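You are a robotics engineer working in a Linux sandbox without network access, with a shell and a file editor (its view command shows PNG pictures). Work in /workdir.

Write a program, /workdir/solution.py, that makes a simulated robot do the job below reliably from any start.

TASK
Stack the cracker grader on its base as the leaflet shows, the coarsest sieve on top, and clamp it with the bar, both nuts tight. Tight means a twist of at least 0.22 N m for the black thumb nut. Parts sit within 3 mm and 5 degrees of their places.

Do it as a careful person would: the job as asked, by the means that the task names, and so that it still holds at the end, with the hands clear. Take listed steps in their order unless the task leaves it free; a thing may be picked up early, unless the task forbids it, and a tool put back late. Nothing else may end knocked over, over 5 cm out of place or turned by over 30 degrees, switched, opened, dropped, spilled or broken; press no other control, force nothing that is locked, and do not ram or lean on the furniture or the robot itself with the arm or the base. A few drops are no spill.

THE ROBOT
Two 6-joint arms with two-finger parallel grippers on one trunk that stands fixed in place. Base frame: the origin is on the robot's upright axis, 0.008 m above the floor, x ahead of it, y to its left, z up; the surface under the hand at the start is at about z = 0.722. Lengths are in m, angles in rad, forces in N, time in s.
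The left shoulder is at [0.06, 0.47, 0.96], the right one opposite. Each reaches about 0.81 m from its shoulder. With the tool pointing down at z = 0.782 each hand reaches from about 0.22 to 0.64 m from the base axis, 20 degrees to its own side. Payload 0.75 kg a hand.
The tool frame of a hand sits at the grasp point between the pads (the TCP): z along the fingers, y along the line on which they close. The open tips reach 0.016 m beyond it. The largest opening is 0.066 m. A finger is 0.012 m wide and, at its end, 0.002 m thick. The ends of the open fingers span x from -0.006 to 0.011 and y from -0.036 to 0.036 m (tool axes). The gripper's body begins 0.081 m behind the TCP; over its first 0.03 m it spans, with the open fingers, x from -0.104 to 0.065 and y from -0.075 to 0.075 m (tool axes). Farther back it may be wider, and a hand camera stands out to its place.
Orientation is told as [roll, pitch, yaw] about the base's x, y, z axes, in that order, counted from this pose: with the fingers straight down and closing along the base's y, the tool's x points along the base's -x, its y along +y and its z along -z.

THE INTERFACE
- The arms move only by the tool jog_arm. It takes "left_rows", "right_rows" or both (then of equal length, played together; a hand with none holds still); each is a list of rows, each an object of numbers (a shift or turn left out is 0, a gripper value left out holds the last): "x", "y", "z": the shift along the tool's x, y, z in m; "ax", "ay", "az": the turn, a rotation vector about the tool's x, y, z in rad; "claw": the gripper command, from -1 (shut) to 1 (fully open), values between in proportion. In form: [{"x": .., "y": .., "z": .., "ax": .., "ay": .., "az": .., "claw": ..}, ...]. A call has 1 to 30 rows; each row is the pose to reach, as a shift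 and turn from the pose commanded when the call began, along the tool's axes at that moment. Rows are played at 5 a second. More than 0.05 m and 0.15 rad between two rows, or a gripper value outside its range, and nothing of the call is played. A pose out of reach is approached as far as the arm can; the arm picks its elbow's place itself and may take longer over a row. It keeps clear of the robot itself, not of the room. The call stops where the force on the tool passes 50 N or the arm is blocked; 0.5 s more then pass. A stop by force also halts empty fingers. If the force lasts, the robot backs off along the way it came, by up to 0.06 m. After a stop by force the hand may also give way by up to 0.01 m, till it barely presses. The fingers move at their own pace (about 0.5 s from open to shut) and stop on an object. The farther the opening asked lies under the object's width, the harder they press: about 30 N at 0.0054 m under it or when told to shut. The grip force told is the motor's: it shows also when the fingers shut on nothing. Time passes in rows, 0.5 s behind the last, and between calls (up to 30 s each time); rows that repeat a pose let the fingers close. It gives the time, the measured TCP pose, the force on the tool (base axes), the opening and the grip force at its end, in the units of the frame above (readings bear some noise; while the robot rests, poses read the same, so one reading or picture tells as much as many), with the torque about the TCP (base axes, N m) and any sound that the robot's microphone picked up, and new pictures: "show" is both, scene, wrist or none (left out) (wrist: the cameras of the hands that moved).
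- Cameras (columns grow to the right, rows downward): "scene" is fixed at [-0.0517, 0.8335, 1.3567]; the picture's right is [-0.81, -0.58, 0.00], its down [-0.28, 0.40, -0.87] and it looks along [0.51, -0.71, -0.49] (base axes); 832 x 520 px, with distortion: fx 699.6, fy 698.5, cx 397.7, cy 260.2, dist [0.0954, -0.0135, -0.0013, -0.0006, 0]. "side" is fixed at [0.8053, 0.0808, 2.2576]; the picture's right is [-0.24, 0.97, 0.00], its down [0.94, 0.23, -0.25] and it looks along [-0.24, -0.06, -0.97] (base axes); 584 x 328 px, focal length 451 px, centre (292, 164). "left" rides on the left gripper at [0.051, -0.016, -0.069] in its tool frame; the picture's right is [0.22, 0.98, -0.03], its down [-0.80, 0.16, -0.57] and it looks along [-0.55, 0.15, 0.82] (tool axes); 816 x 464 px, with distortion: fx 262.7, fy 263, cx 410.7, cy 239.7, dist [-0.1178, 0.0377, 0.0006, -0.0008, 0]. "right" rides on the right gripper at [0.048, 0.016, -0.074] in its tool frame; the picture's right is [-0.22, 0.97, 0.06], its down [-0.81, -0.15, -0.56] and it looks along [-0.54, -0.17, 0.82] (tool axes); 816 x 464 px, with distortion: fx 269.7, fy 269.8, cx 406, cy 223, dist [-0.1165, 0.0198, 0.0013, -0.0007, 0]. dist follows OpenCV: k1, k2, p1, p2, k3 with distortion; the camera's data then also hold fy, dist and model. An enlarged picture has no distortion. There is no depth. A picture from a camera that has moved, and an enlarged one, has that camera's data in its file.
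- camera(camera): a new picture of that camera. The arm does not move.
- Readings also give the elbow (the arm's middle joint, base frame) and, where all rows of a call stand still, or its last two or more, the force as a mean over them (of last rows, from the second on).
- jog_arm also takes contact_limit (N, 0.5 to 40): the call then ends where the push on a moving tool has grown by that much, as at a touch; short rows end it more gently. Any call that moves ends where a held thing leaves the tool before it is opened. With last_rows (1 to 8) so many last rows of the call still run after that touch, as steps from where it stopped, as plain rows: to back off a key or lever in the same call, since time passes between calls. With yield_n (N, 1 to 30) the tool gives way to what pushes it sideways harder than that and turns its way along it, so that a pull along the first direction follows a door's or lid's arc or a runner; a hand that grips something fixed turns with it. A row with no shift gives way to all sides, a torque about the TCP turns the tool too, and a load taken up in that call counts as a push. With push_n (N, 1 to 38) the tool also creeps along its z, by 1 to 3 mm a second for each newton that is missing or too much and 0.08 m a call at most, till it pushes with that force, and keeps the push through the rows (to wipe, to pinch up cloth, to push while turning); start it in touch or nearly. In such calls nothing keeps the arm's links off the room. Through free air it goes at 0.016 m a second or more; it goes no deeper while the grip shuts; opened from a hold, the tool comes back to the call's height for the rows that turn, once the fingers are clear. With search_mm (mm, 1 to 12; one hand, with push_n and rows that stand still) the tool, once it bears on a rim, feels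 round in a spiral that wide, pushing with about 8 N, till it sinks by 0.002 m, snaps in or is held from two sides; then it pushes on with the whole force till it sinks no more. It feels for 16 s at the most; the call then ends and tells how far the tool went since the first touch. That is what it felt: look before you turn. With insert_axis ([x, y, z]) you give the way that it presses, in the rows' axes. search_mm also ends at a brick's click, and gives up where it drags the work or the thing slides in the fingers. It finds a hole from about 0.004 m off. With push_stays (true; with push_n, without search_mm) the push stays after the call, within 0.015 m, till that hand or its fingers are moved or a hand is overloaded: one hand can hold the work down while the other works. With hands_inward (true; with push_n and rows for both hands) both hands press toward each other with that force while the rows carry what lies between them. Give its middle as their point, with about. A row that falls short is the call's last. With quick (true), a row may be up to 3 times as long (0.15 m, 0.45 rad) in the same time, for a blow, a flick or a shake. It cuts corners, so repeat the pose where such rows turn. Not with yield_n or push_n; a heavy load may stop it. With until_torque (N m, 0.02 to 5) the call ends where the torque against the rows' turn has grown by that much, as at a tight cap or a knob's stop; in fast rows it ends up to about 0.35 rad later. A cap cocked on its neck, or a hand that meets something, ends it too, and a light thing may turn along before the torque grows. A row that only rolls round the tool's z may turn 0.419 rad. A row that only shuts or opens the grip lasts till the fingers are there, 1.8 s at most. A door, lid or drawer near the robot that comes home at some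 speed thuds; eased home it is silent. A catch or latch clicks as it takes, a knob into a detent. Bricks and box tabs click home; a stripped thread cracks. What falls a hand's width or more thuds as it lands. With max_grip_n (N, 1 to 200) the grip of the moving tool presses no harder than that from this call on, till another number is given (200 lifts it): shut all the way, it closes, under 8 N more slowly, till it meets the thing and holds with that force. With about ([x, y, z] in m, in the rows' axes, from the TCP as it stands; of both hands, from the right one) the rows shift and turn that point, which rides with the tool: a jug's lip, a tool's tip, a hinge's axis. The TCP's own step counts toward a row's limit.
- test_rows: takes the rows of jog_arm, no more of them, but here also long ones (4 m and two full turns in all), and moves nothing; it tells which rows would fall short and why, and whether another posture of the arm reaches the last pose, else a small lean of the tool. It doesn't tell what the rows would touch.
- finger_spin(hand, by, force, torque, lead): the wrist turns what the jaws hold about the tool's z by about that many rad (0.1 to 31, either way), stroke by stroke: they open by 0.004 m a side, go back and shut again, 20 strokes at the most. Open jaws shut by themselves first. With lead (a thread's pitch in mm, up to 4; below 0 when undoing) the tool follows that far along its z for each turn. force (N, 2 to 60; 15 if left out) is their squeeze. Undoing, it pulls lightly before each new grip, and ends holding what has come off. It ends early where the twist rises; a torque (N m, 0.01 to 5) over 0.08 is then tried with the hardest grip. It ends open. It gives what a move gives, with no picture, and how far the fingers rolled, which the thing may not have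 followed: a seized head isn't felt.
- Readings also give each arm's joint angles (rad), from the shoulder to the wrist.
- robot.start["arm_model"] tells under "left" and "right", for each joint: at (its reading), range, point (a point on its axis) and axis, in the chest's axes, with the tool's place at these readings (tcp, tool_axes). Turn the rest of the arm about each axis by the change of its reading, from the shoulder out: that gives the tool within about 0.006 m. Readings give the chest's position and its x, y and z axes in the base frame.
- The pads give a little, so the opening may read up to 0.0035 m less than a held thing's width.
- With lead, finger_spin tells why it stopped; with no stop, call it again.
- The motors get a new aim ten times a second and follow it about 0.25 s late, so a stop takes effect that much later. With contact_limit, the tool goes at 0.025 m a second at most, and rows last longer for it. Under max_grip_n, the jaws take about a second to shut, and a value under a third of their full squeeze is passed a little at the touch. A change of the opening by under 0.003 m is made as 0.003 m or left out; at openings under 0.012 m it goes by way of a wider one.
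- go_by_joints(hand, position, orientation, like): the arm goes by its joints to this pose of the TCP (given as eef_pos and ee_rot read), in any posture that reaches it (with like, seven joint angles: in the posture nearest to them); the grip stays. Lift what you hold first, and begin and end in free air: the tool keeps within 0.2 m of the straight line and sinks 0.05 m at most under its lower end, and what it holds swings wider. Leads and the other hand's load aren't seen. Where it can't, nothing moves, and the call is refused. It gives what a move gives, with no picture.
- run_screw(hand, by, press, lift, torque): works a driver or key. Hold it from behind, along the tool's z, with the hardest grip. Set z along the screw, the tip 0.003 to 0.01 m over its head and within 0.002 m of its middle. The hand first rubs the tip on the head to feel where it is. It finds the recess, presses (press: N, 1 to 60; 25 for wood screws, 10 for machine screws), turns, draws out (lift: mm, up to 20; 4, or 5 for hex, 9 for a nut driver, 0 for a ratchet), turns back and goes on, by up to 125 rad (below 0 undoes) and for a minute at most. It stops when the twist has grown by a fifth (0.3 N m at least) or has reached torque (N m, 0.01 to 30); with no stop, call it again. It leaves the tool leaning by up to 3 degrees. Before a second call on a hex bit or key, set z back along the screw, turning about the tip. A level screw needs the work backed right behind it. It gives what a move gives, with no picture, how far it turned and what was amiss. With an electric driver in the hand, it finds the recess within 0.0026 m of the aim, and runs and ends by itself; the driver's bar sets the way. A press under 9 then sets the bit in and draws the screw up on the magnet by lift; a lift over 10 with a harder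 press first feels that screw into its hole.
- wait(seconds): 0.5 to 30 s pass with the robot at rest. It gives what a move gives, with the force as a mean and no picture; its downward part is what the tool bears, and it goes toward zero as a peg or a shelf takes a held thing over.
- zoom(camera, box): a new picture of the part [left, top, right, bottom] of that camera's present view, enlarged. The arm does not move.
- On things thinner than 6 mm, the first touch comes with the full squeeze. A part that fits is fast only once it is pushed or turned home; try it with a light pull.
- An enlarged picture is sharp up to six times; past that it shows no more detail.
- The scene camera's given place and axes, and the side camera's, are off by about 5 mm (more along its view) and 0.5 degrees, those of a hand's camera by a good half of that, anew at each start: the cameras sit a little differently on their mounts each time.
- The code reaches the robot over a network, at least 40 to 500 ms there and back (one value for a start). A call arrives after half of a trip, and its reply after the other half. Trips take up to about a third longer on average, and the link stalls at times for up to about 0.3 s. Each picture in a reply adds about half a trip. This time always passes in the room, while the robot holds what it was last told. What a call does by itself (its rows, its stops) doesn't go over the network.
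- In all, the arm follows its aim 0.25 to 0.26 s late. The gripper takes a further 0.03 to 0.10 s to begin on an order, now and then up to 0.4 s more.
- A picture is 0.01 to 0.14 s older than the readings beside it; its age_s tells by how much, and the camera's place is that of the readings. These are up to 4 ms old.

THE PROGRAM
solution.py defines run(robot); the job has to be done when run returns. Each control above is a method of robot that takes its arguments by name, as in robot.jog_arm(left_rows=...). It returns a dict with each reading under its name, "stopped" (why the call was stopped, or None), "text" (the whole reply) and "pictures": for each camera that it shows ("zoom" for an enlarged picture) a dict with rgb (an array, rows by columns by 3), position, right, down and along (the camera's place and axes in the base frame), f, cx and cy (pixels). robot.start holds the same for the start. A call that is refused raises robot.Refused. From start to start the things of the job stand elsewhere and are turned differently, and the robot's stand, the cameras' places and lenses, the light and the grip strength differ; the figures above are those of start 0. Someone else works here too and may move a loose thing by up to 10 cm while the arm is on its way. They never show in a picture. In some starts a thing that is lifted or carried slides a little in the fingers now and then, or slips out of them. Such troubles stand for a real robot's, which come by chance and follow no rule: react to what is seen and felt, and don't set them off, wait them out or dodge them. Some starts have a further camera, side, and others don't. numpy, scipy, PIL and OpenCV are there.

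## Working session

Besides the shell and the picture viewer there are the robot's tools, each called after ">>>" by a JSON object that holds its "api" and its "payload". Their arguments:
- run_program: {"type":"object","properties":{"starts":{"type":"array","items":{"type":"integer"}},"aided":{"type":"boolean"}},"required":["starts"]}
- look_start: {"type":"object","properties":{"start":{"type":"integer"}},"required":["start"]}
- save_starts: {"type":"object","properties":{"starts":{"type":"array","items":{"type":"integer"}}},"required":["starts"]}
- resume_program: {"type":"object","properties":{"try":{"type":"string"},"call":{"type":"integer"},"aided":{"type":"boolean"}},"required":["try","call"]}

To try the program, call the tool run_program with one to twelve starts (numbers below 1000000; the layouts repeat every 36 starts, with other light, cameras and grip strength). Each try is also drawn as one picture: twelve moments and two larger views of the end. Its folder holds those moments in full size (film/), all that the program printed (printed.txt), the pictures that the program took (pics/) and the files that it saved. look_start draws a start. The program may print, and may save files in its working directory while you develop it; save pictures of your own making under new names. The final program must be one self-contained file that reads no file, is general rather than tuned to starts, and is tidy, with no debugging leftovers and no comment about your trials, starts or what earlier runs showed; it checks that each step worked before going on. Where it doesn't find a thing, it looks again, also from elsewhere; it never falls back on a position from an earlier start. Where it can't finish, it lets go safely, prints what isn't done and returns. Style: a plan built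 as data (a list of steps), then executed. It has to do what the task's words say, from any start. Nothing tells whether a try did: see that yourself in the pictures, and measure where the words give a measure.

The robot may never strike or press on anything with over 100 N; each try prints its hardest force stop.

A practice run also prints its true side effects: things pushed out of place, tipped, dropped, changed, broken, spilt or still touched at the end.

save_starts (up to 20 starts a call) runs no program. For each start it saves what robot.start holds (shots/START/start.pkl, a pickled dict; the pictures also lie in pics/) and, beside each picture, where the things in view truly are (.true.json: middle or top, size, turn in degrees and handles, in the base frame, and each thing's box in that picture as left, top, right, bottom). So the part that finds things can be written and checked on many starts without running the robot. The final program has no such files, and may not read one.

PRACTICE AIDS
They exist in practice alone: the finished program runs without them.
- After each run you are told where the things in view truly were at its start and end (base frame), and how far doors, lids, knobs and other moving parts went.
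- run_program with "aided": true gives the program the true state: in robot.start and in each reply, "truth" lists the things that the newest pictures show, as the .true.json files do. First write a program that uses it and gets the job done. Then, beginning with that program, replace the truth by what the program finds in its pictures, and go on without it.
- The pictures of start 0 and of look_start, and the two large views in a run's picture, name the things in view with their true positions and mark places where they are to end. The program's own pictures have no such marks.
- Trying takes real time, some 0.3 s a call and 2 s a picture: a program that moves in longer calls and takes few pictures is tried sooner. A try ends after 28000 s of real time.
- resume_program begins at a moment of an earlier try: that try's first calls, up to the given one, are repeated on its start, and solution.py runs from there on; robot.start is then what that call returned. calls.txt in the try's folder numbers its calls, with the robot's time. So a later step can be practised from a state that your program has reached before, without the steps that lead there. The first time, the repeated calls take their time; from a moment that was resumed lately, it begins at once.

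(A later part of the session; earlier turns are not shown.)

View /tmp/v.png

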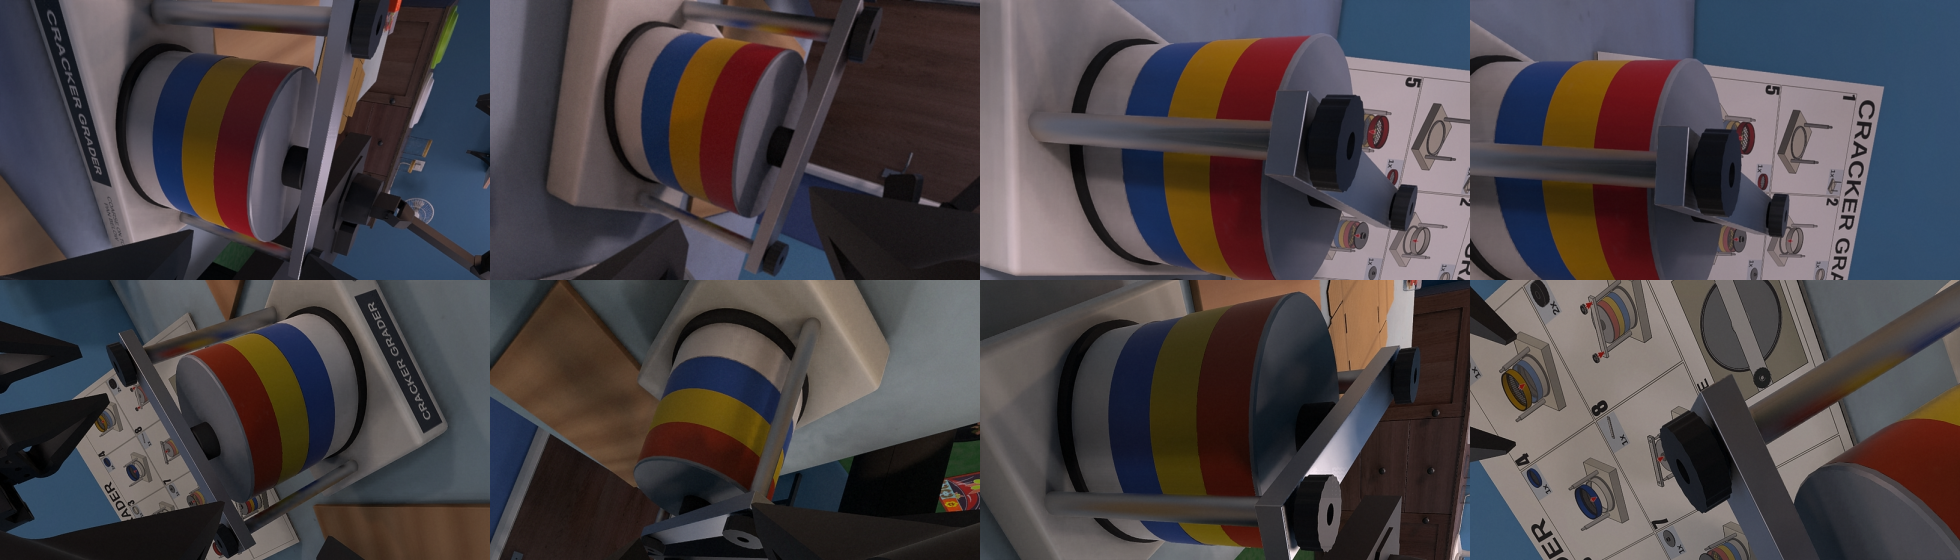

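>>> {"api": "run_program", "payload": {"starts": [5903,5940,5977,6014,6051,6088,6125,6162,6199,6236,6273,6310]}}

```text
start 5903: the program ran to its end; ended at 1338 s after 615 calls; force stops 0; side effects: none; picture: runs/048_start5903/film.png
truly, at the start (base frame, m): grader base middle [0.425, 0.054, 0.834], turned -90.0 degrees; crumb pan middle [0.614, -0.356, 0.756], turned -179.0 degrees; fine sieve middle [0.597, -0.141, 0.756], turned -116.0 degrees; medium sieve middle [0.336, 0.452, 0.756], turned 121.0 degrees; coarse sieve middle [0.422, 0.293, 0.756], turned -52.0 degrees; grader lid middle [0.511, 0.501, 0.752], turned -8.0 degrees; clamp bar middle [0.393, -0.214, 0.745], turned 97.0 degrees; black thumb nut middle [0.593, 0.006, 0.738], turned -117.0 degrees; black thumb nut middle [0.449, -0.306, 0.745], turned 81.0 degrees; grader parts board middle [0.502, -0.228, 0.735], turned -90.0 degrees; brown mailer left inner wall middle [0.389, -0.418, 0.733], turned to 0.0 degrees (shut 90.0, open 0.0); brown mailer left wall top middle [0.399, -0.445, 0.733], turned to 0.0 degrees (shut 90.0, open 0.0); brown mailer left back ear middle [0.491, -0.447, 0.733], turned to 0.0 degrees (shut 90.0, open 0.0); brown mailer left outer wall middle [0.409, -0.474, 0.733], turned to 0.0 degrees (shut 90.0, open 0.0); brown mailer left lid wing middle [0.581, -0.431, 0.733], turned to 0.0 degrees (shut 90.0, open 0.0); brown mailer left front ear middle [0.328, -0.506, 0.733], turned to -0.0 degrees (shut 90.0, open 0.0)
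truly, at the end (base frame, m): grader base middle [0.425, 0.054, 0.834], turned -90.0 degrees; crumb pan middle [0.425, 0.054, 0.794], turned -141.0 degrees; fine sieve middle [0.424, 0.054, 0.822], turned -104.0 degrees; medium sieve middle [0.424, 0.055, 0.85], turned -82.0 degrees; coarse sieve middle [0.424, 0.054, 0.878], turned 75.0 degrees; grader lid middle [0.425, 0.055, 0.901], turned 83.0 degrees; clamp bar middle [0.424, 0.055, 0.921], turned 91.0 degrees; black thumb nut middle [0.424, 0.138, 0.933], turned 138.0 degrees; black thumb nut middle [0.425, -0.03, 0.933], turned -131.0 degrees; brown mailer left front ear middle [0.328, -0.506, 0.733], turned to -0.0 degrees (shut 90.0, open 0.0); brown mailer left outer wall middle [0.409, -0.474, 0.733], turned to 0.0 degrees (shut 90.0, open 0.0); brown mailer left wall top middle [0.399, -0.445, 0.733], turned to 0.0 degrees (shut 90.0, open 0.0); brown mailer left inner wall middle [0.389, -0.418, 0.733], turned to 0.0 degrees (shut 90.0, open 0.0); grader parts board middle [0.397, 0.386, 0.735], turned -86.0 degrees; brown mailer front wall middle [0.368, -0.621, 0.733], turned to 0.0 degrees (shut 90.0, open 0.0); brown mailer middle [0.451, -0.591, 0.733], turned -70.0 degrees
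truly, parts that move: brown mailer left inner wall turns from 90 (shut) to 0 (open) degrees: 0 at the start, 0 to 0 on the way, 0 at the end; brown mailer left wall top turns from 90 (shut) to 0 (open) degrees: 0 at the start, 0 to 0 on the way, 0 at the end; brown mailer left back ear turns from 90 (shut) to 0 (open) degrees: 0 at the start, 0 to 0 on the way, 0 at the end; brown mailer left outer wall turns from 90 (shut) to 0 (open) degrees: 0 at the start, 0 to 0 on the way, 0 at the end; brown mailer left lid wing turns from 90 (shut) to 0 (open) degrees: 0 at the start, 0 to 0 on the way, 0 at the end; brown mailer left front ear turns from 90 (shut) to 0 (open) degrees: -0 at the start, -0 to -0 on the way, -0 at the end; brown mailer front wall turns from 90 (shut) to 0 (open) degrees: 0 at the start, 0 to 0 on the way, 0 at the end; brown mailer back wall turns from 90 (shut) to 0 (open) degrees: -0 at the start, -0 to -0 on the way, -0 at the end
The grader is stacked and clamped.

start 5940: the program ran to its end; ended at 1630 s after 690 calls; force stops 0; side effects: none; picture: runs/048_start5940/film.png
truly, at the start (base frame, m): grader base middle [0.515, 0.011, 0.819], turned -88.0 degrees; crumb pan middle [0.645, 0.369, 0.746], turned 26.0 degrees; medium sieve middle [0.663, -0.345, 0.746], turned -64.0 degrees; fine sieve middle [0.576, -0.206, 0.746], turned 24.0 degrees; coarse sieve middle [0.446, 0.375, 0.746], turned -43.0 degrees; grader lid middle [0.492, 0.241, 0.742], turned 132.0 degrees; clamp bar middle [0.423, -0.293, 0.735], turned 115.0 degrees; black thumb nut middle [0.466, -0.213, 0.735], turned 38.0 degrees; black thumb nut middle [0.509, -0.338, 0.735], turned -80.0 degrees; grader parts board middle [0.531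, -0.286, 0.725], turned -79.0 degrees; grader parts board middle [0.544, 0.318, 0.725], turned -90.0 degrees
truly, at the end (base frame, m): grader base middle [0.518, 0.01, 0.819], turned -88.0 degrees; crumb pan middle [0.517, 0.01, 0.781], turned -20.0 degrees; medium sieve middle [0.516, 0.01, 0.808], turned -37.0 degrees; fine sieve middle [0.516, 0.011, 0.834], turned 16.0 degrees; coarse sieve middle [0.516, 0.011, 0.861], turned 57.0 degrees; grader lid middle [0.517, 0.012, 0.883], turned 24.0 degrees; clamp bar middle [0.517, 0.011, 0.901], turned -89.0 degrees; black thumb nut middle [0.515, 0.09, 0.913], turned -166.0 degrees; black thumb nut middle [0.52, -0.069, 0.913], turned 119.0 degrees; brown mailer left front ear middle [0.423, -0.58, 0.723], turned to -0.0 degrees (shut 90.0, open 0.0); brown mailer left inner wall middle [0.518, -0.531, 0.723], turned to 0.0 degrees (shut 90.0, open 0.0); brown mailer left wall top middle [0.514, -0.56, 0.723], turned to 0.0 degrees (shut 90.0, open 0.0); brown mailer left outer wall middle [0.51, -0.589, 0.723], turned to 0.0 degrees (shut 90.0, open 0.0); brown mailer front wall middle [0.406, -0.701, 0.723], turned to 0.0 degrees (shut 90.0, open 0.0); grader parts board middle [0.544, 0.318, 0.725], turned -90.0 degrees; brown mailer middle [0.493, -0.713, 0.723], turned -98.0 degrees
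truly, parts that move: brown mailer left front ear turns from 90 (shut) to 0 (open) degrees: -0 at the start, -0 to -0 on the way, -0 at the end; brown mailer left inner wall turns from 90 (shut) to 0 (open) degrees: 0 at the start, 0 to 0 on the way, 0 at the end; brown mailer left wall top turns from 90 (shut) to 0 (open) degrees: 0 at the start, 0 to 0 on the way, 0 at the end; brown mailer left outer wall turns from 90 (shut) to 0 (open) degrees: 0 at the start, 0 to 0 on the way, 0 at the end; brown mailer front wall turns from 90 (shut) to 0 (open) degrees: 0 at the start, 0 to 0 on the way, 0 at the end; brown mailer left back ear turns from 90 (shut) to 0 (open) degrees: 0 at the start, 0 to 0 on the way, 0 at the end; brown mailer left lid wing turns from 90 (shut) to 0 (open) degrees: 0 at the start, 0 to 0 on the way, 0 at the end
The grader is stacked and clamped.

start 5977: the program ran to its end; ended at 1553 s after 693 calls; force stops 0; side effects: none; picture: runs/048_start5977/film.png
truly, at the start (base frame, m): grader base middle [0.441, 0.096, 0.843], turned 91.0 degrees; crumb pan middle [0.678, 0.444, 0.758], turned -178.0 degrees; fine sieve middle [0.615, -0.31, 0.76], turned -11.0 degrees; medium sieve middle [0.439, 0.44, 0.76], turned 63.0 degrees; coarse sieve middle [0.471, 0.294, 0.76], turned 176.0 degrees; grader lid middle [0.534, -0.111, 0.756], turned -6.0 degrees; clamp bar middle [0.384, -0.177, 0.748], turned 89.0 degrees; black thumb nut middle [0.499, -0.208, 0.749], turned 95.0 degrees; black thumb nut middle [0.44, -0.222, 0.749], turned 175.0 degrees; grader parts board middle [0.482, -0.18, 0.737], turned -92.0 degrees; grader parts board middle [0.517, 0.373, 0.737], turned -85.0 degrees
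truly, at the end (base frame, m): grader base middle [0.44, 0.097, 0.843], turned 91.0 degrees; crumb pan middle [0.44, 0.097, 0.8], turned -153.0 degrees; fine sieve middle [0.44, 0.097, 0.83], turned 5.0 degrees; medium sieve middle [0.44, 0.097, 0.86], turned -147.0 degrees; coarse sieve middle [0.44, 0.097, 0.89], turned -146.0 degrees; grader lid middle [0.44, 0.096, 0.915], turned -14.0 degrees; clamp bar middle [0.44, 0.096, 0.936], turned 91.0 degrees; black thumb nut middle [0.438, 0.186, 0.949], turned -157.0 degrees; black thumb nut middle [0.442, 0.007, 0.949], turned 165.0 degrees; brown mailer front wall middle [0.399, -0.584, 0.735], turned to 0.0 degrees (shut 90.0, open 0.0); brown mailer left front ear middle [0.478, -0.491, 0.735], turned to -0.0 degrees (shut 90.0, open 0.0); brown mailer right front ear middle [0.322, -0.679, 0.735], turned to -0.0 degrees (shut 90.0, open 0.0); brown mailer middle [0.467, -0.64, 0.735], turned -130.0 degrees; brown mailer left outer wall middle [0.547, -0.544, 0.735], turned to 0.0 degrees (shut 90.0, open 0.0); grader parts board middle [0.517, 0.373, 0.737], turned -85.0 degrees; brown mailer left wall top middle [0.566, -0.521, 0.735], turned to 0.0 degrees (shut 90.0, open 0.0)
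truly, parts that move: brown mailer front wall turns from 90 (shut) to 0 (open) degrees: 0 at the start, 0 to 0 on the way, 0 at the end; brown mailer left front ear turns from 90 (shut) to 0 (open) degrees: -0 at the start, -0 to -0 on the way, -0 at the end; brown mailer right front ear turns from 90 (shut) to 0 (open) degrees: -0 at the start, -0 to -0 on the way, -0 at the end; brown mailer left outer wall turns from 90 (shut) to 0 (open) degrees: 0 at the start, 0 to 0 on the way, 0 at the end; brown mailer left wall top turns from 90 (shut) to 0 (open) degrees: 0 at the start, 0 to 0 on the way, 0 at the end; brown mailer right outer wall turns from 90 (shut) to 0 (open) degrees: 0 at the start, 0 to 0 on the way, 0 at the end; brown mailer left inner wall turns from 90 (shut) to 0 (open) degrees: 0 at the start, 0 to 0 on the way, 0 at the end; brown mailer left back ear turns from 90 (shut) to 0 (open) degrees: 0 at the start, 0 to 0 on the way, 0 at the end
Trouble at 'start the first nut': the left arm stopped: stopped in row 1 (left hand): the held thing left the tool; the commanded pose is now the measured one
The grader is stacked and clamped.

start 6014: the program ran to its end; ended at 1336 s after 658 calls; force stops 0; side effects: none; picture: runs/048_start6014/film.png
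truly, at the start (base frame, m): grader base middle [0.434, -0.102, 0.842], turned -146.0 degrees; crumb pan middle [0.487, -0.382, 0.763], turned 37.0 degrees; fine sieve middle [0.504, -0.542, 0.763], turned -1.0 degrees; medium sieve middle [0.374, 0.095, 0.763], turned -106.0 degrees; coarse sieve middle [0.373, 0.262, 0.763], turned -60.0 degrees; grader lid middle [0.558, 0.25, 0.759], turned -28.0 degrees; clamp bar middle [0.323, -0.445, 0.752], turned 77.0 degrees; black thumb nut middle [0.385, -0.358, 0.752], turned -35.0 degrees; black thumb nut middle [0.389, -0.489, 0.752], turned 13.0 degrees; grader parts board middle [0.417, -0.444, 0.742], turned -91.0 degrees; grader parts board middle [0.435, 0.181, 0.742], turned -91.0 degrees; brown mailer left inner wall middle [0.39, -0.674, 0.739], turned to 0.0 degrees (shut 90.0, open 0.0); brown mailer left wall top middle [0.376, -0.7, 0.739], turned to 0.0 degrees (shut 90.0, open 0.0); brown mailer left front ear middle [0.284, -0.69, 0.739], turned to -0.0 degrees (shut 90.0, open 0.0); brown mailer left outer wall middle [0.363, -0.727, 0.739], turned to 0.0 degrees (shut 90.0, open 0.0); brown mailer left back ear middle [0.439, -0.769, 0.739], turned to 0.0 degrees (shut 90.0, open 0.0)
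truly, at the end (base frame, m): grader base middle [0.433, -0.102, 0.842], turned -147.0 degrees; crumb pan middle [0.434, -0.101, 0.801], turned -79.0 degrees; fine sieve middle [0.433, -0.102, 0.83], turned -85.0 degrees; medium sieve middle [0.433, -0.102, 0.858], turned -13.0 degrees; coarse sieve middle [0.434, -0.101, 0.886], turned 135.0 degrees; grader lid middle [0.434, -0.1, 0.91], turned -4.0 degrees; clamp bar middle [0.434, -0.102, 0.93], turned -147.0 degrees; black thumb nut middle [0.504, -0.055, 0.942], turned 119.0 degrees; black thumb nut middle [0.362, -0.148, 0.942], turned -94.0 degrees; grader parts board middle [0.417, -0.444, 0.742], turned -91.0 degrees; brown mailer left inner wall middle [0.39, -0.674, 0.739], turned to 0.0 degrees (shut 90.0, open 0.0); brown mailer left front ear middle [0.284, -0.69, 0.739], turned to -0.0 degrees (shut 90.0, open 0.0); brown mailer left wall top middle [0.376, -0.7, 0.739], turned to 0.0 degrees (shut 90.0, open 0.0); brown mailer left outer wall middle [0.363, -0.727, 0.739], turned to 0.0 degrees (shut 90.0, open 0.0); brown mailer left back ear middle [0.439, -0.769, 0.739], turned to 0.0 degrees (shut 90.0, open 0.0); brown mailer front wall middle [0.228, -0.798, 0.739], turned to 0.0 degrees (shut 90.0, open 0.0)
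truly, parts that move: brown mailer left inner wall turns from 90 (shut) to 0 (open) degrees: 0 at the start, 0 to 0 on the way, 0 at the end; brown mailer left wall top turns from 90 (shut) to 0 (open) degrees: 0 at the start, 0 to 0 on the way, 0 at the end; brown mailer left front ear turns from 90 (shut) to 0 (open) degrees: -0 at the start, -0 to -0 on the way, -0 at the end; brown mailer left outer wall turns from 90 (shut) to 0 (open) degrees: 0 at the start, 0 to 0 on the way, 0 at the end; brown mailer left back ear turns from 90 (shut) to 0 (open) degrees: 0 at the start, 0 to 0 on the way, 0 at the end; brown mailer front wall turns from 90 (shut) to 0 (open) degrees: 0 at the start, 0 to 0 on the way, 0 at the end; brown mailer left lid wing turns from 90 (shut) to 0 (open) degrees: 0 at the start, 0 to 0 on the way, 0 at the end
The grader is stacked and clamped.

start 6051: the program ran to its end; ended at 1372 s after 598 calls; force stops 0; side effects: none; picture: runs/048_start6051/film.png
truly, at the start (base frame, m): grader base middle [0.364, -0.101, 0.819], turned -5.0 degrees; crumb pan middle [0.501, 0.325, 0.748], turned -49.0 degrees; fine sieve middle [0.317, 0.313, 0.748], turned 147.0 degrees; medium sieve middle [0.406, 0.121, 0.748], turned -144.0 degrees; coarse sieve middle [0.501, -0.281, 0.748], turned 112.0 degrees; grader lid middle [0.577, -0.5, 0.744], turned 127.0 degrees; clamp bar middle [0.34, -0.334, 0.737], turned 94.0 degrees; black thumb nut middle [0.376, -0.252, 0.738], turned -144.0 degrees; black thumb nut middle [0.409, -0.398, 0.738], turned 132.0 degrees; grader parts board middle [0.44, -0.352, 0.728], turned -89.0 degrees; grader parts board middle [0.418, 0.235, 0.728], turned -89.0 degrees; brown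 mailer left lid wing middle [0.485, -0.562, 0.725], turned to 0.0 degrees (shut 90.0, open 0.0); brown mailer left back ear middle [0.411, -0.615, 0.725], turned to 0.0 degrees (shut 90.0, open 0.0); brown mailer left inner wall middle [0.306, -0.634, 0.725], turned to 0.0 degrees (shut 90.0, open 0.0); brown mailer left wall top middle [0.327, -0.654, 0.725], turned to 0.0 degrees (shut 90.0, open 0.0); brown mailer left outer wall middle [0.348, -0.675, 0.725], turned to 0.0 degrees (shut 90.0, open 0.0)
truly, at the end (base frame, m): grader base middle [0.364, -0.103, 0.819], turned -6.0 degrees; crumb pan middle [0.363, -0.102, 0.782], turned 146.0 degrees; fine sieve middle [0.364, -0.102, 0.808], turned -67.0 degrees; medium sieve middle [0.364, -0.103, 0.834], turned 136.0 degrees; coarse sieve middle [0.364, -0.103, 0.86], turned 7.0 degrees; grader lid middle [0.363, -0.103, 0.882], turned -149.0 degrees; clamp bar middle [0.363, -0.104, 0.9], turned -6.0 degrees; black thumb nut middle [0.441, -0.112, 0.911], turned -49.0 degrees; black thumb nut middle [0.286, -0.094, 0.911], turned 43.0 degrees; brown mailer left inner wall middle [0.306, -0.634, 0.725], turned to 0.0 degrees (shut 90.0, open 0.0); brown mailer left back ear middle [0.411, -0.615, 0.725], turned to 0.0 degrees (shut 90.0, open 0.0); brown mailer left wall top middle [0.327, -0.654, 0.725], turned to 0.0 degrees (shut 90.0, open 0.0); brown mailer left lid wing middle [0.485, -0.562, 0.725], turned to 0.0 degrees (shut 90.0, open 0.0); brown mailer left outer wall middle [0.348, -0.675, 0.725], turned to 0.0 degrees (shut 90.0, open 0.0); grader parts board middle [0.44, -0.352, 0.728], turned -89.0 degrees; brown mailer left front ear middle [0.29, -0.739, 0.725], turned to -0.0 degrees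 (shut 90.0, open 0.0)
truly, parts that move: brown mailer left lid wing turns from 90 (shut) to 0 (open) degrees: 0 at the start, 0 to 0 on the way, 0 at the end; brown mailer left back ear turns from 90 (shut) to 0 (open) degrees: 0 at the start, 0 to 0 on the way, 0 at the end; brown mailer left inner wall turns from 90 (shut) to 0 (open) degrees: 0 at the start, 0 to 0 on the way, 0 at the end; brown mailer left wall top turns from 90 (shut) to 0 (open) degrees: 0 at the start, 0 to 0 on the way, 0 at the end; brown mailer left outer wall turns from 90 (shut) to 0 (open) degrees: 0 at the start, 0 to 0 on the way, 0 at the end; brown mailer lid turns from 90 (shut) to 0 (open) degrees: -0 at the start, -0 to -0 on the way, -0 at the end; brown mailer left front ear turns from 90 (shut) to 0 (open) degrees: -0 at the start, -0 to -0 on the way, -0 at the end; brown mailer back wall turns from 90 (shut) to 0 (open) degrees: -0 at the start, -0 to -0 on the way, -0 at the end
Trouble at 'set the first sieve on the pan': the fine sieve is not where it was
The grader is stacked and clamped.

start 6088: the program ran to its end; ended at 1693 s after 704 calls; force stops 0; side effects: none; picture: runs/048_start6088/film.png
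truly, at the start (base frame, m): grader base middle [0.51, -0.051, 0.829], turned -122.0 degrees; crumb pan middle [0.587, -0.415, 0.752], turned -27.0 degrees; medium sieve middle [0.365, 0.335, 0.754], turned -52.0 degrees; fine sieve middle [0.579, 0.326, 0.751], turned 80.0 degrees; coarse sieve middle [0.362, 0.146, 0.754], turned 125.0 degrees; grader lid middle [0.527, -0.253, 0.749], turned 132.0 degrees; clamp bar middle [0.347, -0.307, 0.742], turned 89.0 degrees; black thumb nut middle [0.354, -0.149, 0.735], turned -151.0 degrees; black thumb nut middle [0.43, -0.385, 0.743], turned -81.0 degrees; grader parts board middle [0.442, -0.334, 0.732], turned -98.0 degrees; grader parts board middle [0.418, 0.243, 0.732], turned -90.0 degrees; grader leaflet middle [0.764, -0.098, 0.861], turned -92.0 degrees
truly, at the end (base frame, m): grader base middle [0.511, -0.051, 0.829], turned -122.0 degrees; crumb pan middle [0.511, -0.051, 0.79], turned 20.0 degrees; medium sieve middle [0.511, -0.051, 0.817], turned 61.0 degrees; fine sieve middle [0.51, -0.051, 0.844], turned -96.0 degrees; coarse sieve middle [0.51, -0.052, 0.872], turned 105.0 degrees; grader lid middle [0.51, -0.052, 0.894], turned -150.0 degrees; clamp bar middle [0.511, -0.053, 0.914], turned -122.0 degrees; black thumb nut middle [0.554, 0.018, 0.926], turned 31.0 degrees; black thumb nut middle [0.467, -0.121, 0.926], turned 76.0 degrees; brown mailer left inner wall middle [0.33, -0.592, 0.73], turned to 0.0 degrees (shut 90.0, open 0.0); brown mailer left wall top middle [0.334, -0.621, 0.73], turned to 0.0 degrees (shut 90.0, open 0.0); brown mailer left outer wall middle [0.338, -0.651, 0.73], turned to 0.0 degrees (shut 90.0, open 0.0); brown mailer left back ear middle [0.424, -0.642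, 0.73], turned to 0.0 degrees (shut 90.0, open 0.0); brown mailer left front ear middle [0.252, -0.665, 0.73], turned to -0.0 degrees (shut 90.0, open 0.0); grader parts board middle [0.442, -0.334, 0.732], turned -98.0 degrees; brown mailer left lid wing middle [0.515, -0.645, 0.73], turned to 0.0 degrees (shut 90.0, open 0.0)
truly, parts that move: brown mailer left inner wall turns from 90 (shut) to 0 (open) degrees: 0 at the start, 0 to 0 on the way, 0 at the end; brown mailer left wall top turns from 90 (shut) to 0 (open) degrees: 0 at the start, 0 to 0 on the way, 0 at the end; brown mailer left outer wall turns from 90 (shut) to 0 (open) degrees: 0 at the start, 0 to 0 on the way, 0 at the end; brown mailer left back ear turns from 90 (shut) to 0 (open) degrees: 0 at the start, 0 to 0 on the way, 0 at the end; brown mailer left front ear turns from 90 (shut) to 0 (open) degrees: -0 at the start, -0 to -0 on the way, -0 at the end; brown mailer left lid wing turns from 90 (shut) to 0 (open) degrees: 0 at the start, 0 to 0 on the way, 0 at the end; brown mailer back wall turns from 90 (shut) to 0 (open) degrees: -0 at the start, -0 to -0 on the way, -0 at the end; brown mailer lid turns from 90 (shut) to 0 (open) degrees: -0 at the start, -0 to -0 on the way, -0 at the end
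Trouble at 'set the second sieve on the first': the left arm cannot reach
Trouble at 'set the second sieve on the first': the fine sieve lies badly in the fingers
The grader is stacked and clamped.

start 6125: the program ran to its end; ended at 1769 s after 718 calls; force stops 0; side effects: none; picture: runs/048_start6125/film.png
truly, at the start (base frame, m): grader base middle [0.489, 0.142, 0.832], turned -61.0 degrees; crumb pan middle [0.549, 0.472, 0.755], turned 69.0 degrees; medium sieve middle [0.493, -0.066, 0.756], turned -39.0 degrees; fine sieve middle [0.501, -0.315, 0.756], turned -67.0 degrees; coarse sieve middle [0.353, 0.327, 0.756], turned 112.0 degrees; grader lid middle [0.333, 0.485, 0.752], turned 117.0 degrees; clamp bar middle [0.287, -0.109, 0.745], turned -85.0 degrees; black thumb nut middle [0.491, -0.199, 0.746], turned 37.0 degrees; black thumb nut middle [0.38, -0.218, 0.746], turned 15.0 degrees; grader parts board middle [0.423, -0.176, 0.736], turned -83.0 degrees; grader parts board middle [0.403, 0.413, 0.736], turned -83.0 degrees; grader leaflet middle [0.727, 0.12, 0.865], turned -85.0 degrees; brown mailer left inner wall middle [0.311, -0.421, 0.733], turned to 0.0 degrees (shut 90.0, open 0.0); brown mailer left wall top middle [0.322, -0.449, 0.733], turned to 0.0 degrees (shut 90.0, open 0.0)
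truly, at the end (base frame, m): grader base middle [0.488, 0.142, 0.832], turned -62.0 degrees; crumb pan middle [0.488, 0.142, 0.793], turned 114.0 degrees; medium sieve middle [0.487, 0.142, 0.82], turned 35.0 degrees; fine sieve middle [0.487, 0.142, 0.847], turned 53.0 degrees; coarse sieve middle [0.487, 0.142, 0.874], turned -10.0 degrees; grader lid middle [0.487, 0.142, 0.897], turned -61.0 degrees; clamp bar middle [0.488, 0.142, 0.916], turned -62.0 degrees; black thumb nut middle [0.45, 0.214, 0.928], turned 24.0 degrees; black thumb nut middle [0.525, 0.07, 0.928], turned 168.0 degrees; brown mailer left outer wall middle [0.333, -0.476, 0.733], turned to 0.0 degrees (shut 90.0, open 0.0); brown mailer left wall top middle [0.322, -0.449, 0.733], turned to 0.0 degrees (shut 90.0, open 0.0); brown mailer left inner wall middle [0.311, -0.421, 0.733], turned to 0.0 degrees (shut 90.0, open 0.0); brown mailer left front ear middle [0.253, -0.511, 0.733], turned to -0.0 degrees (shut 90.0, open 0.0); brown mailer left back ear middle [0.415, -0.447, 0.733], turned to 0.0 degrees (shut 90.0, open 0.0); grader parts board middle [0.403, 0.413, 0.736], turned -83.0 degrees; brown mailer middle [0.379, -0.593, 0.733], turned -69.0 degrees
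truly, parts that move: brown mailer left inner wall turns from 90 (shut) to 0 (open) degrees: 0 at the start, 0 to 0 on the way, 0 at the end; brown mailer left wall top turns from 90 (shut) to 0 (open) degrees: 0 at the start, 0 to 0 on the way, 0 at the end; brown mailer left back ear turns from 90 (shut) to 0 (open) degrees: 0 at the start, 0 to 0 on the way, 0 at the end; brown mailer left outer wall turns from 90 (shut) to 0 (open) degrees: 0 at the start, 0 to 0 on the way, 0 at the end; brown mailer left front ear turns from 90 (shut) to 0 (open) degrees: -0 at the start, -0 to -0 on the way, -0 at the end; brown mailer front wall turns from 90 (shut) to 0 (open) degrees: 0 at the start, 0 to 0 on the way, 0 at the end; brown mailer left lid wing turns from 90 (shut) to 0 (open) degrees: 0 at the start, 0 to 0 on the way, 0 at the end; brown mailer back wall turns from 90 (shut) to 0 (open) degrees: -0 at the start, -0 to -0 on the way, -0 at the end
Trouble at 'start the second nut': the nut is not where it was
The grader is stacked and clamped.

start 6162: the program ran to its end; ended at 1383 s after 618 calls; force stops 0; side effects: none; picture: runs/048_start6162/film.png
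truly, at the start (base frame, m): grader base middle [0.433, 0.076, 0.832], turned -84.0 degrees; crumb pan middle [0.575, -0.301, 0.749], turned -40.0 degrees; medium sieve middle [0.506, -0.137, 0.749], turned 138.0 degrees; fine sieve middle [0.319, 0.455, 0.749], turned 41.0 degrees; coarse sieve middle [0.514, 0.485, 0.749], turned -174.0 degrees; grader lid middle [0.344, 0.284, 0.744], turned 101.0 degrees; clamp bar middle [0.319, -0.153, 0.737], turned -64.0 degrees; black thumb nut middle [0.396, -0.084, 0.738], turned -157.0 degrees; black thumb nut middle [0.37, -0.283, 0.738], turned 172.0 degrees; grader parts board middle [0.441, -0.22, 0.727], turned -91.0 degrees; grader parts board middle [0.406, 0.38, 0.727], turned -83.0 degrees
truly, at the end (base frame, m): grader base middle [0.435, 0.077, 0.832], turned -83.0 degrees; crumb pan middle [0.435, 0.077, 0.79], turned -50.0 degrees; medium sieve middle [0.435, 0.077, 0.819], turned 112.0 degrees; fine sieve middle [0.434, 0.077, 0.849], turned -149.0 degrees; coarse sieve middle [0.435, 0.077, 0.879], turned 100.0 degrees; grader lid middle [0.435, 0.076, 0.904], turned -134.0 degrees; clamp bar middle [0.435, 0.076, 0.925], turned -83.0 degrees; black thumb nut middle [0.424, 0.165, 0.938], turned 149.0 degrees; black thumb nut middle [0.445, -0.012, 0.938], turned -43.0 degrees; brown mailer left front ear middle [0.348, -0.565, 0.724], turned to -0.0 degrees (shut 90.0, open 0.0); brown mailer left inner wall middle [0.426, -0.492, 0.724], turned to 0.0 degrees (shut 90.0, open 0.0); brown mailer left wall top middle [0.43, -0.521, 0.724], turned to 0.0 degrees (shut 90.0, open 0.0); brown mailer left outer wall middle [0.434, -0.55, 0.724], turned to 0.0 degrees (shut 90.0, open 0.0); grader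 parts board middle [0.406, 0.38, 0.727], turned -83.0 degrees; brown mailer front wall middle [0.364, -0.686, 0.724], turned to 0.0 degrees (shut 90.0, open 0.0); brown mailer left back ear middle [0.52, -0.541, 0.724], turned to 0.0 degrees (shut 90.0, open 0.0)
truly, parts that move: brown mailer left front ear turns from 90 (shut) to 0 (open) degrees: -0 at the start, -0 to -0 on the way, -0 at the end; brown mailer left inner wall turns from 90 (shut) to 0 (open) degrees: 0 at the start, 0 to 0 on the way, 0 at the end; brown mailer left wall top turns from 90 (shut) to 0 (open) degrees: 0 at the start, 0 to 0 on the way, 0 at the end; brown mailer left outer wall turns from 90 (shut) to 0 (open) degrees: 0 at the start, 0 to 0 on the way, 0 at the end; brown mailer front wall turns from 90 (shut) to 0 (open) degrees: 0 at the start, 0 to 0 on the way, 0 at the end; brown mailer left back ear turns from 90 (shut) to 0 (open) degrees: 0 at the start, 0 to 0 on the way, 0 at the end; brown mailer left lid wing turns from 90 (shut) to 0 (open) degrees: 0 at the start, 0 to 0 on the way, 0 at the end; brown mailer back wall turns from 90 (shut) to 0 (open) degrees: -0 at the start, -0 to -0 on the way, -0 at the end
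The grader is stacked and clamped.

start 6199: the program ran to its end; ended at 1475 s after 640 calls; force stops 0; side effects: none; picture: runs/048_start6199/film.png
truly, at the start (base frame, m): grader base middle [0.511, -0.02, 0.823], turned 90.0 degrees; crumb pan middle [0.59, -0.382, 0.749], turned -140.0 degrees; fine sieve middle [0.409, 0.212, 0.749], turned -50.0 degrees; medium sieve middle [0.647, 0.34, 0.749], turned -134.0 degrees; coarse sieve middle [0.441, 0.368, 0.749], turned -22.0 degrees; grader lid middle [0.529, -0.222, 0.744], turned 58.0 degrees; clamp bar middle [0.379, -0.275, 0.737], turned 90.0 degrees; black thumb nut middle [0.347, -0.095, 0.73], turned 9.0 degrees; black thumb nut middle [0.455, -0.337, 0.738], turned -117.0 degrees; grader parts board middle [0.511, 0.28, 0.728], turned -95.0 degrees; grader parts board middle [0.486, -0.294, 0.728], turned -90.0 degrees
truly, at the end (base frame, m): grader base middle [0.511, -0.021, 0.823], turned 90.0 degrees; crumb pan middle [0.511, -0.02, 0.784], turned -98.0 degrees; fine sieve middle [0.512, -0.02, 0.811], turned 39.0 degrees; medium sieve middle [0.512, -0.02, 0.838], turned -156.0 degrees; coarse sieve middle [0.512, -0.02, 0.865], turned 45.0 degrees; grader lid middle [0.513, -0.019, 0.888], turned 8.0 degrees; clamp bar middle [0.51, -0.021, 0.907], turned -90.0 degrees; black thumb nut middle [0.511, 0.06, 0.919], turned 16.0 degrees; black thumb nut middle [0.511, -0.101, 0.919], turned 144.0 degrees; brown mailer left front ear middle [0.332, -0.623, 0.725], turned to -0.0 degrees (shut 90.0, open 0.0); brown mailer left inner wall middle [0.436, -0.597, 0.725], turned to 0.0 degrees (shut 90.0, open 0.0); brown mailer left wall top middle [0.425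, -0.625, 0.725], turned to 0.0 degrees (shut 90.0, open 0.0); brown mailer left outer wall middle [0.414, -0.652, 0.725], turned to 0.0 degrees (shut 90.0, open 0.0); brown mailer front wall middle [0.285, -0.736, 0.725], turned to 0.0 degrees (shut 90.0, open 0.0); brown mailer left back ear middle [0.493, -0.687, 0.725], turned to 0.0 degrees (shut 90.0, open 0.0); grader parts board middle [0.486, -0.294, 0.728], turned -90.0 degrees
truly, parts that move: brown mailer left front ear turns from 90 (shut) to 0 (open) degrees: -0 at the start, -0 to -0 on the way, -0 at the end; brown mailer left inner wall turns from 90 (shut) to 0 (open) degrees: 0 at the start, 0 to 0 on the way, 0 at the end; brown mailer left wall top turns from 90 (shut) to 0 (open) degrees: 0 at the start, 0 to 0 on the way, 0 at the end; brown mailer left outer wall turns from 90 (shut) to 0 (open) degrees: 0 at the start, 0 to 0 on the way, 0 at the end; brown mailer front wall turns from 90 (shut) to 0 (open) degrees: 0 at the start, 0 to 0 on the way, 0 at the end; brown mailer left back ear turns from 90 (shut) to 0 (open) degrees: 0 at the start, 0 to 0 on the way, 0 at the end; brown mailer left lid wing turns from 90 (shut) to 0 (open) degrees: 0 at the start, 0 to 0 on the way, 0 at the end
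Trouble at 'set the coarse sieve on top': the coarse sieve is not where it was
The grader is stacked and clamped.

start 6236: the program ran to its end; ended at 1670 s after 642 calls; force stops 0; side effects: none; picture: runs/048_start6236/film.png
truly, at the start (base frame, m): grader base middle [0.447, 0.014, 0.827], turned -79.0 degrees; crumb pan middle [0.492, 0.267, 0.755], turned 56.0 degrees; fine sieve middle [0.365, 0.38, 0.755], turned 127.0 degrees; medium sieve middle [0.609, -0.371, 0.755], turned 106.0 degrees; coarse sieve middle [0.501, 0.433, 0.755], turned -117.0 degrees; grader lid middle [0.556, -0.21, 0.751], turned -93.0 degrees; clamp bar middle [0.37, -0.247, 0.744], turned -77.0 degrees; black thumb nut middle [0.323, -0.302, 0.737], turned -86.0 degrees; black thumb nut middle [0.451, -0.32, 0.745], turned -107.0 degrees; grader parts board middle [0.443, 0.329, 0.735], turned -83.0 degrees; grader parts board middle [0.478, -0.249, 0.735], turned -84.0 degrees
truly, at the end (base frame, m): grader base middle [0.446, 0.013, 0.827], turned -80.0 degrees; crumb pan middle [0.447, 0.014, 0.79], turned -11.0 degrees; fine sieve middle [0.447, 0.014, 0.816], turned -126.0 degrees; medium sieve middle [0.447, 0.014, 0.842], turned 166.0 degrees; coarse sieve middle [0.447, 0.014, 0.868], turned -63.0 degrees; grader lid middle [0.447, 0.014, 0.89], turned -33.0 degrees; clamp bar middle [0.446, 0.014, 0.908], turned 101.0 degrees; black thumb nut middle [0.432, 0.09, 0.92], turned -60.0 degrees; black thumb nut middle [0.461, -0.064, 0.92], turned 84.0 degrees; brown mailer left front ear middle [0.433, -0.511, 0.732], turned to -0.0 degrees (shut 90.0, open 0.0); brown mailer front wall middle [0.4, -0.629, 0.732], turned to 0.0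 degrees (shut 90.0, open 0.0); brown mailer left outer wall middle [0.518, -0.531, 0.732], turned to 0.0 degrees (shut 90.0, open 0.0); grader parts board middle [0.443, 0.329, 0.735], turned -83.0 degrees; brown mailer left wall top middle [0.526, -0.503, 0.732], turned to 0.0 degrees (shut 90.0, open 0.0); brown mailer left inner wall middle [0.533, -0.474, 0.732], turned to 0.0 degrees (shut 90.0, open 0.0); brown mailer middle [0.485, -0.652, 0.732], turned -105.0 degrees
truly, parts that move: brown mailer left front ear turns from 90 (shut) to 0 (open) degrees: -0 at the start, -0 to -0 on the way, -0 at the end; brown mailer front wall turns from 90 (shut) to 0 (open) degrees: 0 at the start, 0 to 0 on the way, 0 at the end; brown mailer left outer wall turns from 90 (shut) to 0 (open) degrees: 0 at the start, 0 to 0 on the way, 0 at the end; brown mailer left wall top turns from 90 (shut) to 0 (open) degrees: 0 at the start, 0 to 0 on the way, 0 at the end; brown mailer left inner wall turns from 90 (shut) to 0 (open) degrees: 0 at the start, 0 to 0 on the way, 0 at the end; brown mailer right front ear turns from 90 (shut) to 0 (open) degrees: -0 at the start, -0 to -0 on the way, -0 at the end; brown mailer left back ear turns from 90 (shut) to 0 (open) degrees: 0 at the start, 0 to 0 on the way, 0 at the end; brown mailer left lid wing turns from 90 (shut) to 0 (open) degrees: 0 at the start, 0 to 0 on the way, 0 at the end
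Trouble at 'start the first nut': the fingers do not get around the nut
The grader is stacked and clamped.

start 6273: the program ran to its end; ended at 1690 s after 809 calls; force stops 0; side effects: none; picture: runs/048_start6273/film.png
truly, at the start (base frame, m): grader base middle [0.483, 0.036, 0.83], turned 104.0 degrees; crumb pan middle [0.44, 0.417, 0.757], turned -36.0 degrees; medium sieve middle [0.618, 0.439, 0.757], turned -152.0 degrees; fine sieve middle [0.745, -0.306, 0.757], turned 19.0 degrees; coarse sieve middle [0.466, 0.27, 0.757], turned -162.0 degrees; grader lid middle [0.639, -0.149, 0.753], turned -16.0 degrees; clamp bar middle [0.508, -0.264, 0.746], turned -83.0 degrees; black thumb nut middle [0.464, -0.123, 0.747], turned -114.0 degrees; black thumb nut middle [0.567, -0.293, 0.747], turned 44.0 degrees; brown mailer left front ear middle [0.455, -0.61, 0.734], turned to -0.0 degrees (shut 90.0, open 0.0); brown mailer front wall middle [0.496, -0.725, 0.734], turned to 0.0 degrees (shut 90.0, open 0.0); grader parts board middle [0.525, 0.347, 0.737], turned -80.0 degrees; brown mailer left outer wall middle [0.535, -0.578, 0.734], turned to 0.0 degrees (shut 90.0, open 0.0); brown mailer left wall top middle [0.525, -0.55, 0.734], turned to 0.0 degrees (shut 90.0, open 0.0); brown mailer middle [0.579, -0.695, 0.734], turned -70.0 degrees; brown mailer right front ear middle [0.539, -0.84, 0.734], turned to -0.0 degrees (shut 90.0, open 0.0)
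truly, at the end (base frame, m): grader base middle [0.482, 0.037, 0.83], turned 104.0 degrees; crumb pan middle [0.481, 0.038, 0.792], turned 71.0 degrees; medium sieve middle [0.481, 0.037, 0.818], turned 172.0 degrees; fine sieve middle [0.481, 0.036, 0.844], turned 56.0 degrees; coarse sieve middle [0.482, 0.037, 0.871], turned -68.0 degrees; grader lid middle [0.482, 0.037, 0.893], turned -3.0 degrees; clamp bar middle [0.481, 0.038, 0.912], turned -76.0 degrees; black thumb nut middle [0.462, 0.114, 0.923], turned -179.0 degrees; black thumb nut middle [0.825, -0.195, 0.739], turned 105.0 degrees; brown mailer left front ear middle [0.455, -0.61, 0.734], turned to -0.0 degrees (shut 90.0, open 0.0); brown mailer left inner wall middle [0.515, -0.522, 0.734], turned to 0.0 degrees (shut 90.0, open 0.0); brown mailer left wall top middle [0.525, -0.55, 0.734], turned to 0.0 degrees (shut 90.0, open 0.0); brown mailer left outer wall middle [0.535, -0.578, 0.734], turned to 0.0 degrees (shut 90.0, open 0.0); grader parts board middle [0.525, 0.347, 0.737], turned -80.0 degrees; brown mailer front wall middle [0.496, -0.725, 0.734], turned to 0.0 degrees (shut 90.0, open 0.0); brown mailer left back ear middle [0.618, -0.551, 0.734], turned to 0.0 degrees (shut 90.0, open 0.0)
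truly, parts that move: brown mailer left front ear turns from 90 (shut) to 0 (open) degrees: -0 at the start, -0 to -0 on the way, -0 at the end; brown mailer front wall turns from 90 (shut) to 0 (open) degrees: 0 at the start, 0 to 0 on the way, 0 at the end; brown mailer left outer wall turns from 90 (shut) to 0 (open) degrees: 0 at the start, 0 to 0 on the way, 0 at the end; brown mailer left wall top turns from 90 (shut) to 0 (open) degrees: 0 at the start, 0 to 0 on the way, 0 at the end; brown mailer right front ear turns from 90 (shut) to 0 (open) degrees: -0 at the start, -0 to -0 on the way, -0 at the end; brown mailer left inner wall turns from 90 (shut) to 0 (open) degrees: 0 at the start, 0 to 0 on the way, 0 at the end; brown mailer left back ear turns from 90 (shut) to 0 (open) degrees: 0 at the start, 0 to 0 on the way, 0 at the end; brown mailer left lid wing turns from 90 (shut) to 0 (open) degrees: 0 at the start, 0 to 0 on the way, 0 at the end
Trouble at 'lay the bar over the studs': the right arm stopped: stopped in row 6 (right hand): the held thing left the tool; the commanded pose is now the measured one
Trouble at 'lay the bar over the studs': the right arm stopped: stopped in row 5 (right hand): the held thing left the tool; the commanded pose is now the measured one
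Trouble at 'start the second nut': the nut is not where it was
Trouble at 'start the second nut': no hand can bring the nut to its place
Trouble at 'start the second nut': no hand can bring the nut to its place
Trouble at 'start the second nut': no hand can bring the nut to its place
Trouble at 'start the second nut': no hand can bring the nut to its place
Trouble at 'start the second nut': no hand can bring the nut to its place
Trouble at 'start the second nut': no hand can bring the nut to its place
Trouble at 'start the second nut': no hand can bring the nut to its place
Trouble at 'start the second nut': no hand can bring the nut to its place
Not done: start the second nut; tighten the second nut; see that the layers stand in line

start 6310: the program ran to its end; ended at 1449 s after 668 calls; force stops 0; side effects: none; picture: runs/048_start6310/film.png
truly, at the start (base frame, m): grader base middle [0.481, -0.05, 0.827], turned -119.0 degrees; crumb pan middle [0.575, 0.337, 0.752], turned 160.0 degrees; medium sieve middle [0.428, 0.322, 0.752], turned 109.0 degrees; fine sieve middle [0.607, -0.243, 0.752], turned 167.0 degrees; coarse sieve middle [0.598, -0.413, 0.752], turned 124.0 degrees; grader lid middle [0.391, 0.164, 0.748], turned -73.0 degrees; clamp bar middle [0.42, -0.38, 0.741], turned -61.0 degrees; black thumb nut middle [0.48, -0.256, 0.742], turned -41.0 degrees; black thumb nut middle [0.49, -0.418, 0.742], turned 64.0 degrees; grader parts board middle [0.534, -0.357, 0.731], turned -82.0 degrees; brown mailer left inner wall middle [0.415, -0.587, 0.728], turned to 0.0 degrees (shut 90.0, open 0.0); brown mailer left wall top middle [0.43, -0.612, 0.728], turned to 0.0 degrees (shut 90.0, open 0.0); grader parts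 board middle [0.486, 0.243, 0.731], turned -86.0 degrees; brown mailer left back ear middle [0.521, -0.594, 0.728], turned to 0.0 degrees (shut 90.0, open 0.0); brown mailer left lid wing middle [0.606, -0.56, 0.728], turned to 0.0 degrees (shut 90.0, open 0.0); brown mailer left outer wall middle [0.446, -0.637, 0.728], turned to 0.0 degrees (shut 90.0, open 0.0)
truly, at the end (base frame, m): grader base middle [0.483, -0.048, 0.827], turned -121.0 degrees; crumb pan middle [0.484, -0.048, 0.788], turned -176.0 degrees; medium sieve middle [0.483, -0.048, 0.815], turned -157.0 degrees; fine sieve middle [0.483, -0.048, 0.842], turned 160.0 degrees; coarse sieve middle [0.484, -0.048, 0.869], turned 130.0 degrees; grader lid middle [0.485, -0.048, 0.891], turned -163.0 degrees; clamp bar middle [0.483, -0.049, 0.911], turned -120.0 degrees; black thumb nut middle [0.525, 0.021, 0.923], turned -74.0 degrees; black thumb nut middle [0.442, -0.118, 0.923], turned -126.0 degrees; brown mailer left inner wall middle [0.415, -0.587, 0.728], turned to 0.0 degrees (shut 90.0, open 0.0); brown mailer left wall top middle [0.43, -0.612, 0.728], turned to 0.0 degrees (shut 90.0, open 0.0); brown mailer left outer wall middle [0.446, -0.637, 0.728], turned to 0.0 degrees (shut 90.0, open 0.0); brown mailer left front ear middle [0.374, -0.686, 0.728], turned to -0.0 degrees (shut 90.0, open 0.0); brown mailer left back ear middle [0.521, -0.594, 0.728], turned to 0.0 degrees (shut 90.0, open 0.0); grader parts board middle [0.534, -0.357, 0.731], turned -82.0 degrees; brown mailer left lid wing middle [0.606, -0.56, 0.728], turned to 0.0 degrees (shut 90.0, open 0.0)
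truly, parts that move: brown mailer left inner wall turns from 90 (shut) to 0 (open) degrees: 0 at the start, 0 to 0 on the way, 0 at the end; brown mailer left wall top turns from 90 (shut) to 0 (open) degrees: 0 at the start, 0 to 0 on the way, 0 at the end; brown mailer left back ear turns from 90 (shut) to 0 (open) degrees: 0 at the start, 0 to 0 on the way, 0 at the end; brown mailer left lid wing turns from 90 (shut) to 0 (open) degrees: 0 at the start, 0 to 0 on the way, 0 at the end; brown mailer left outer wall turns from 90 (shut) to 0 (open) degrees: 0 at the start, 0 to 0 on the way, 0 at the end; brown mailer left front ear turns from 90 (shut) to 0 (open) degrees: -0 at the start, -0 to -0 on the way, -0 at the end; brown mailer front wall turns from 90 (shut) to 0 (open) degrees: 0 at the start, 0 to 0 on the way, 0 at the end; brown mailer back wall turns from 90 (shut) to 0 (open) degrees: -0 at the start, -0 to -0 on the way, -0 at the end
The grader is stacked and clamped.
```

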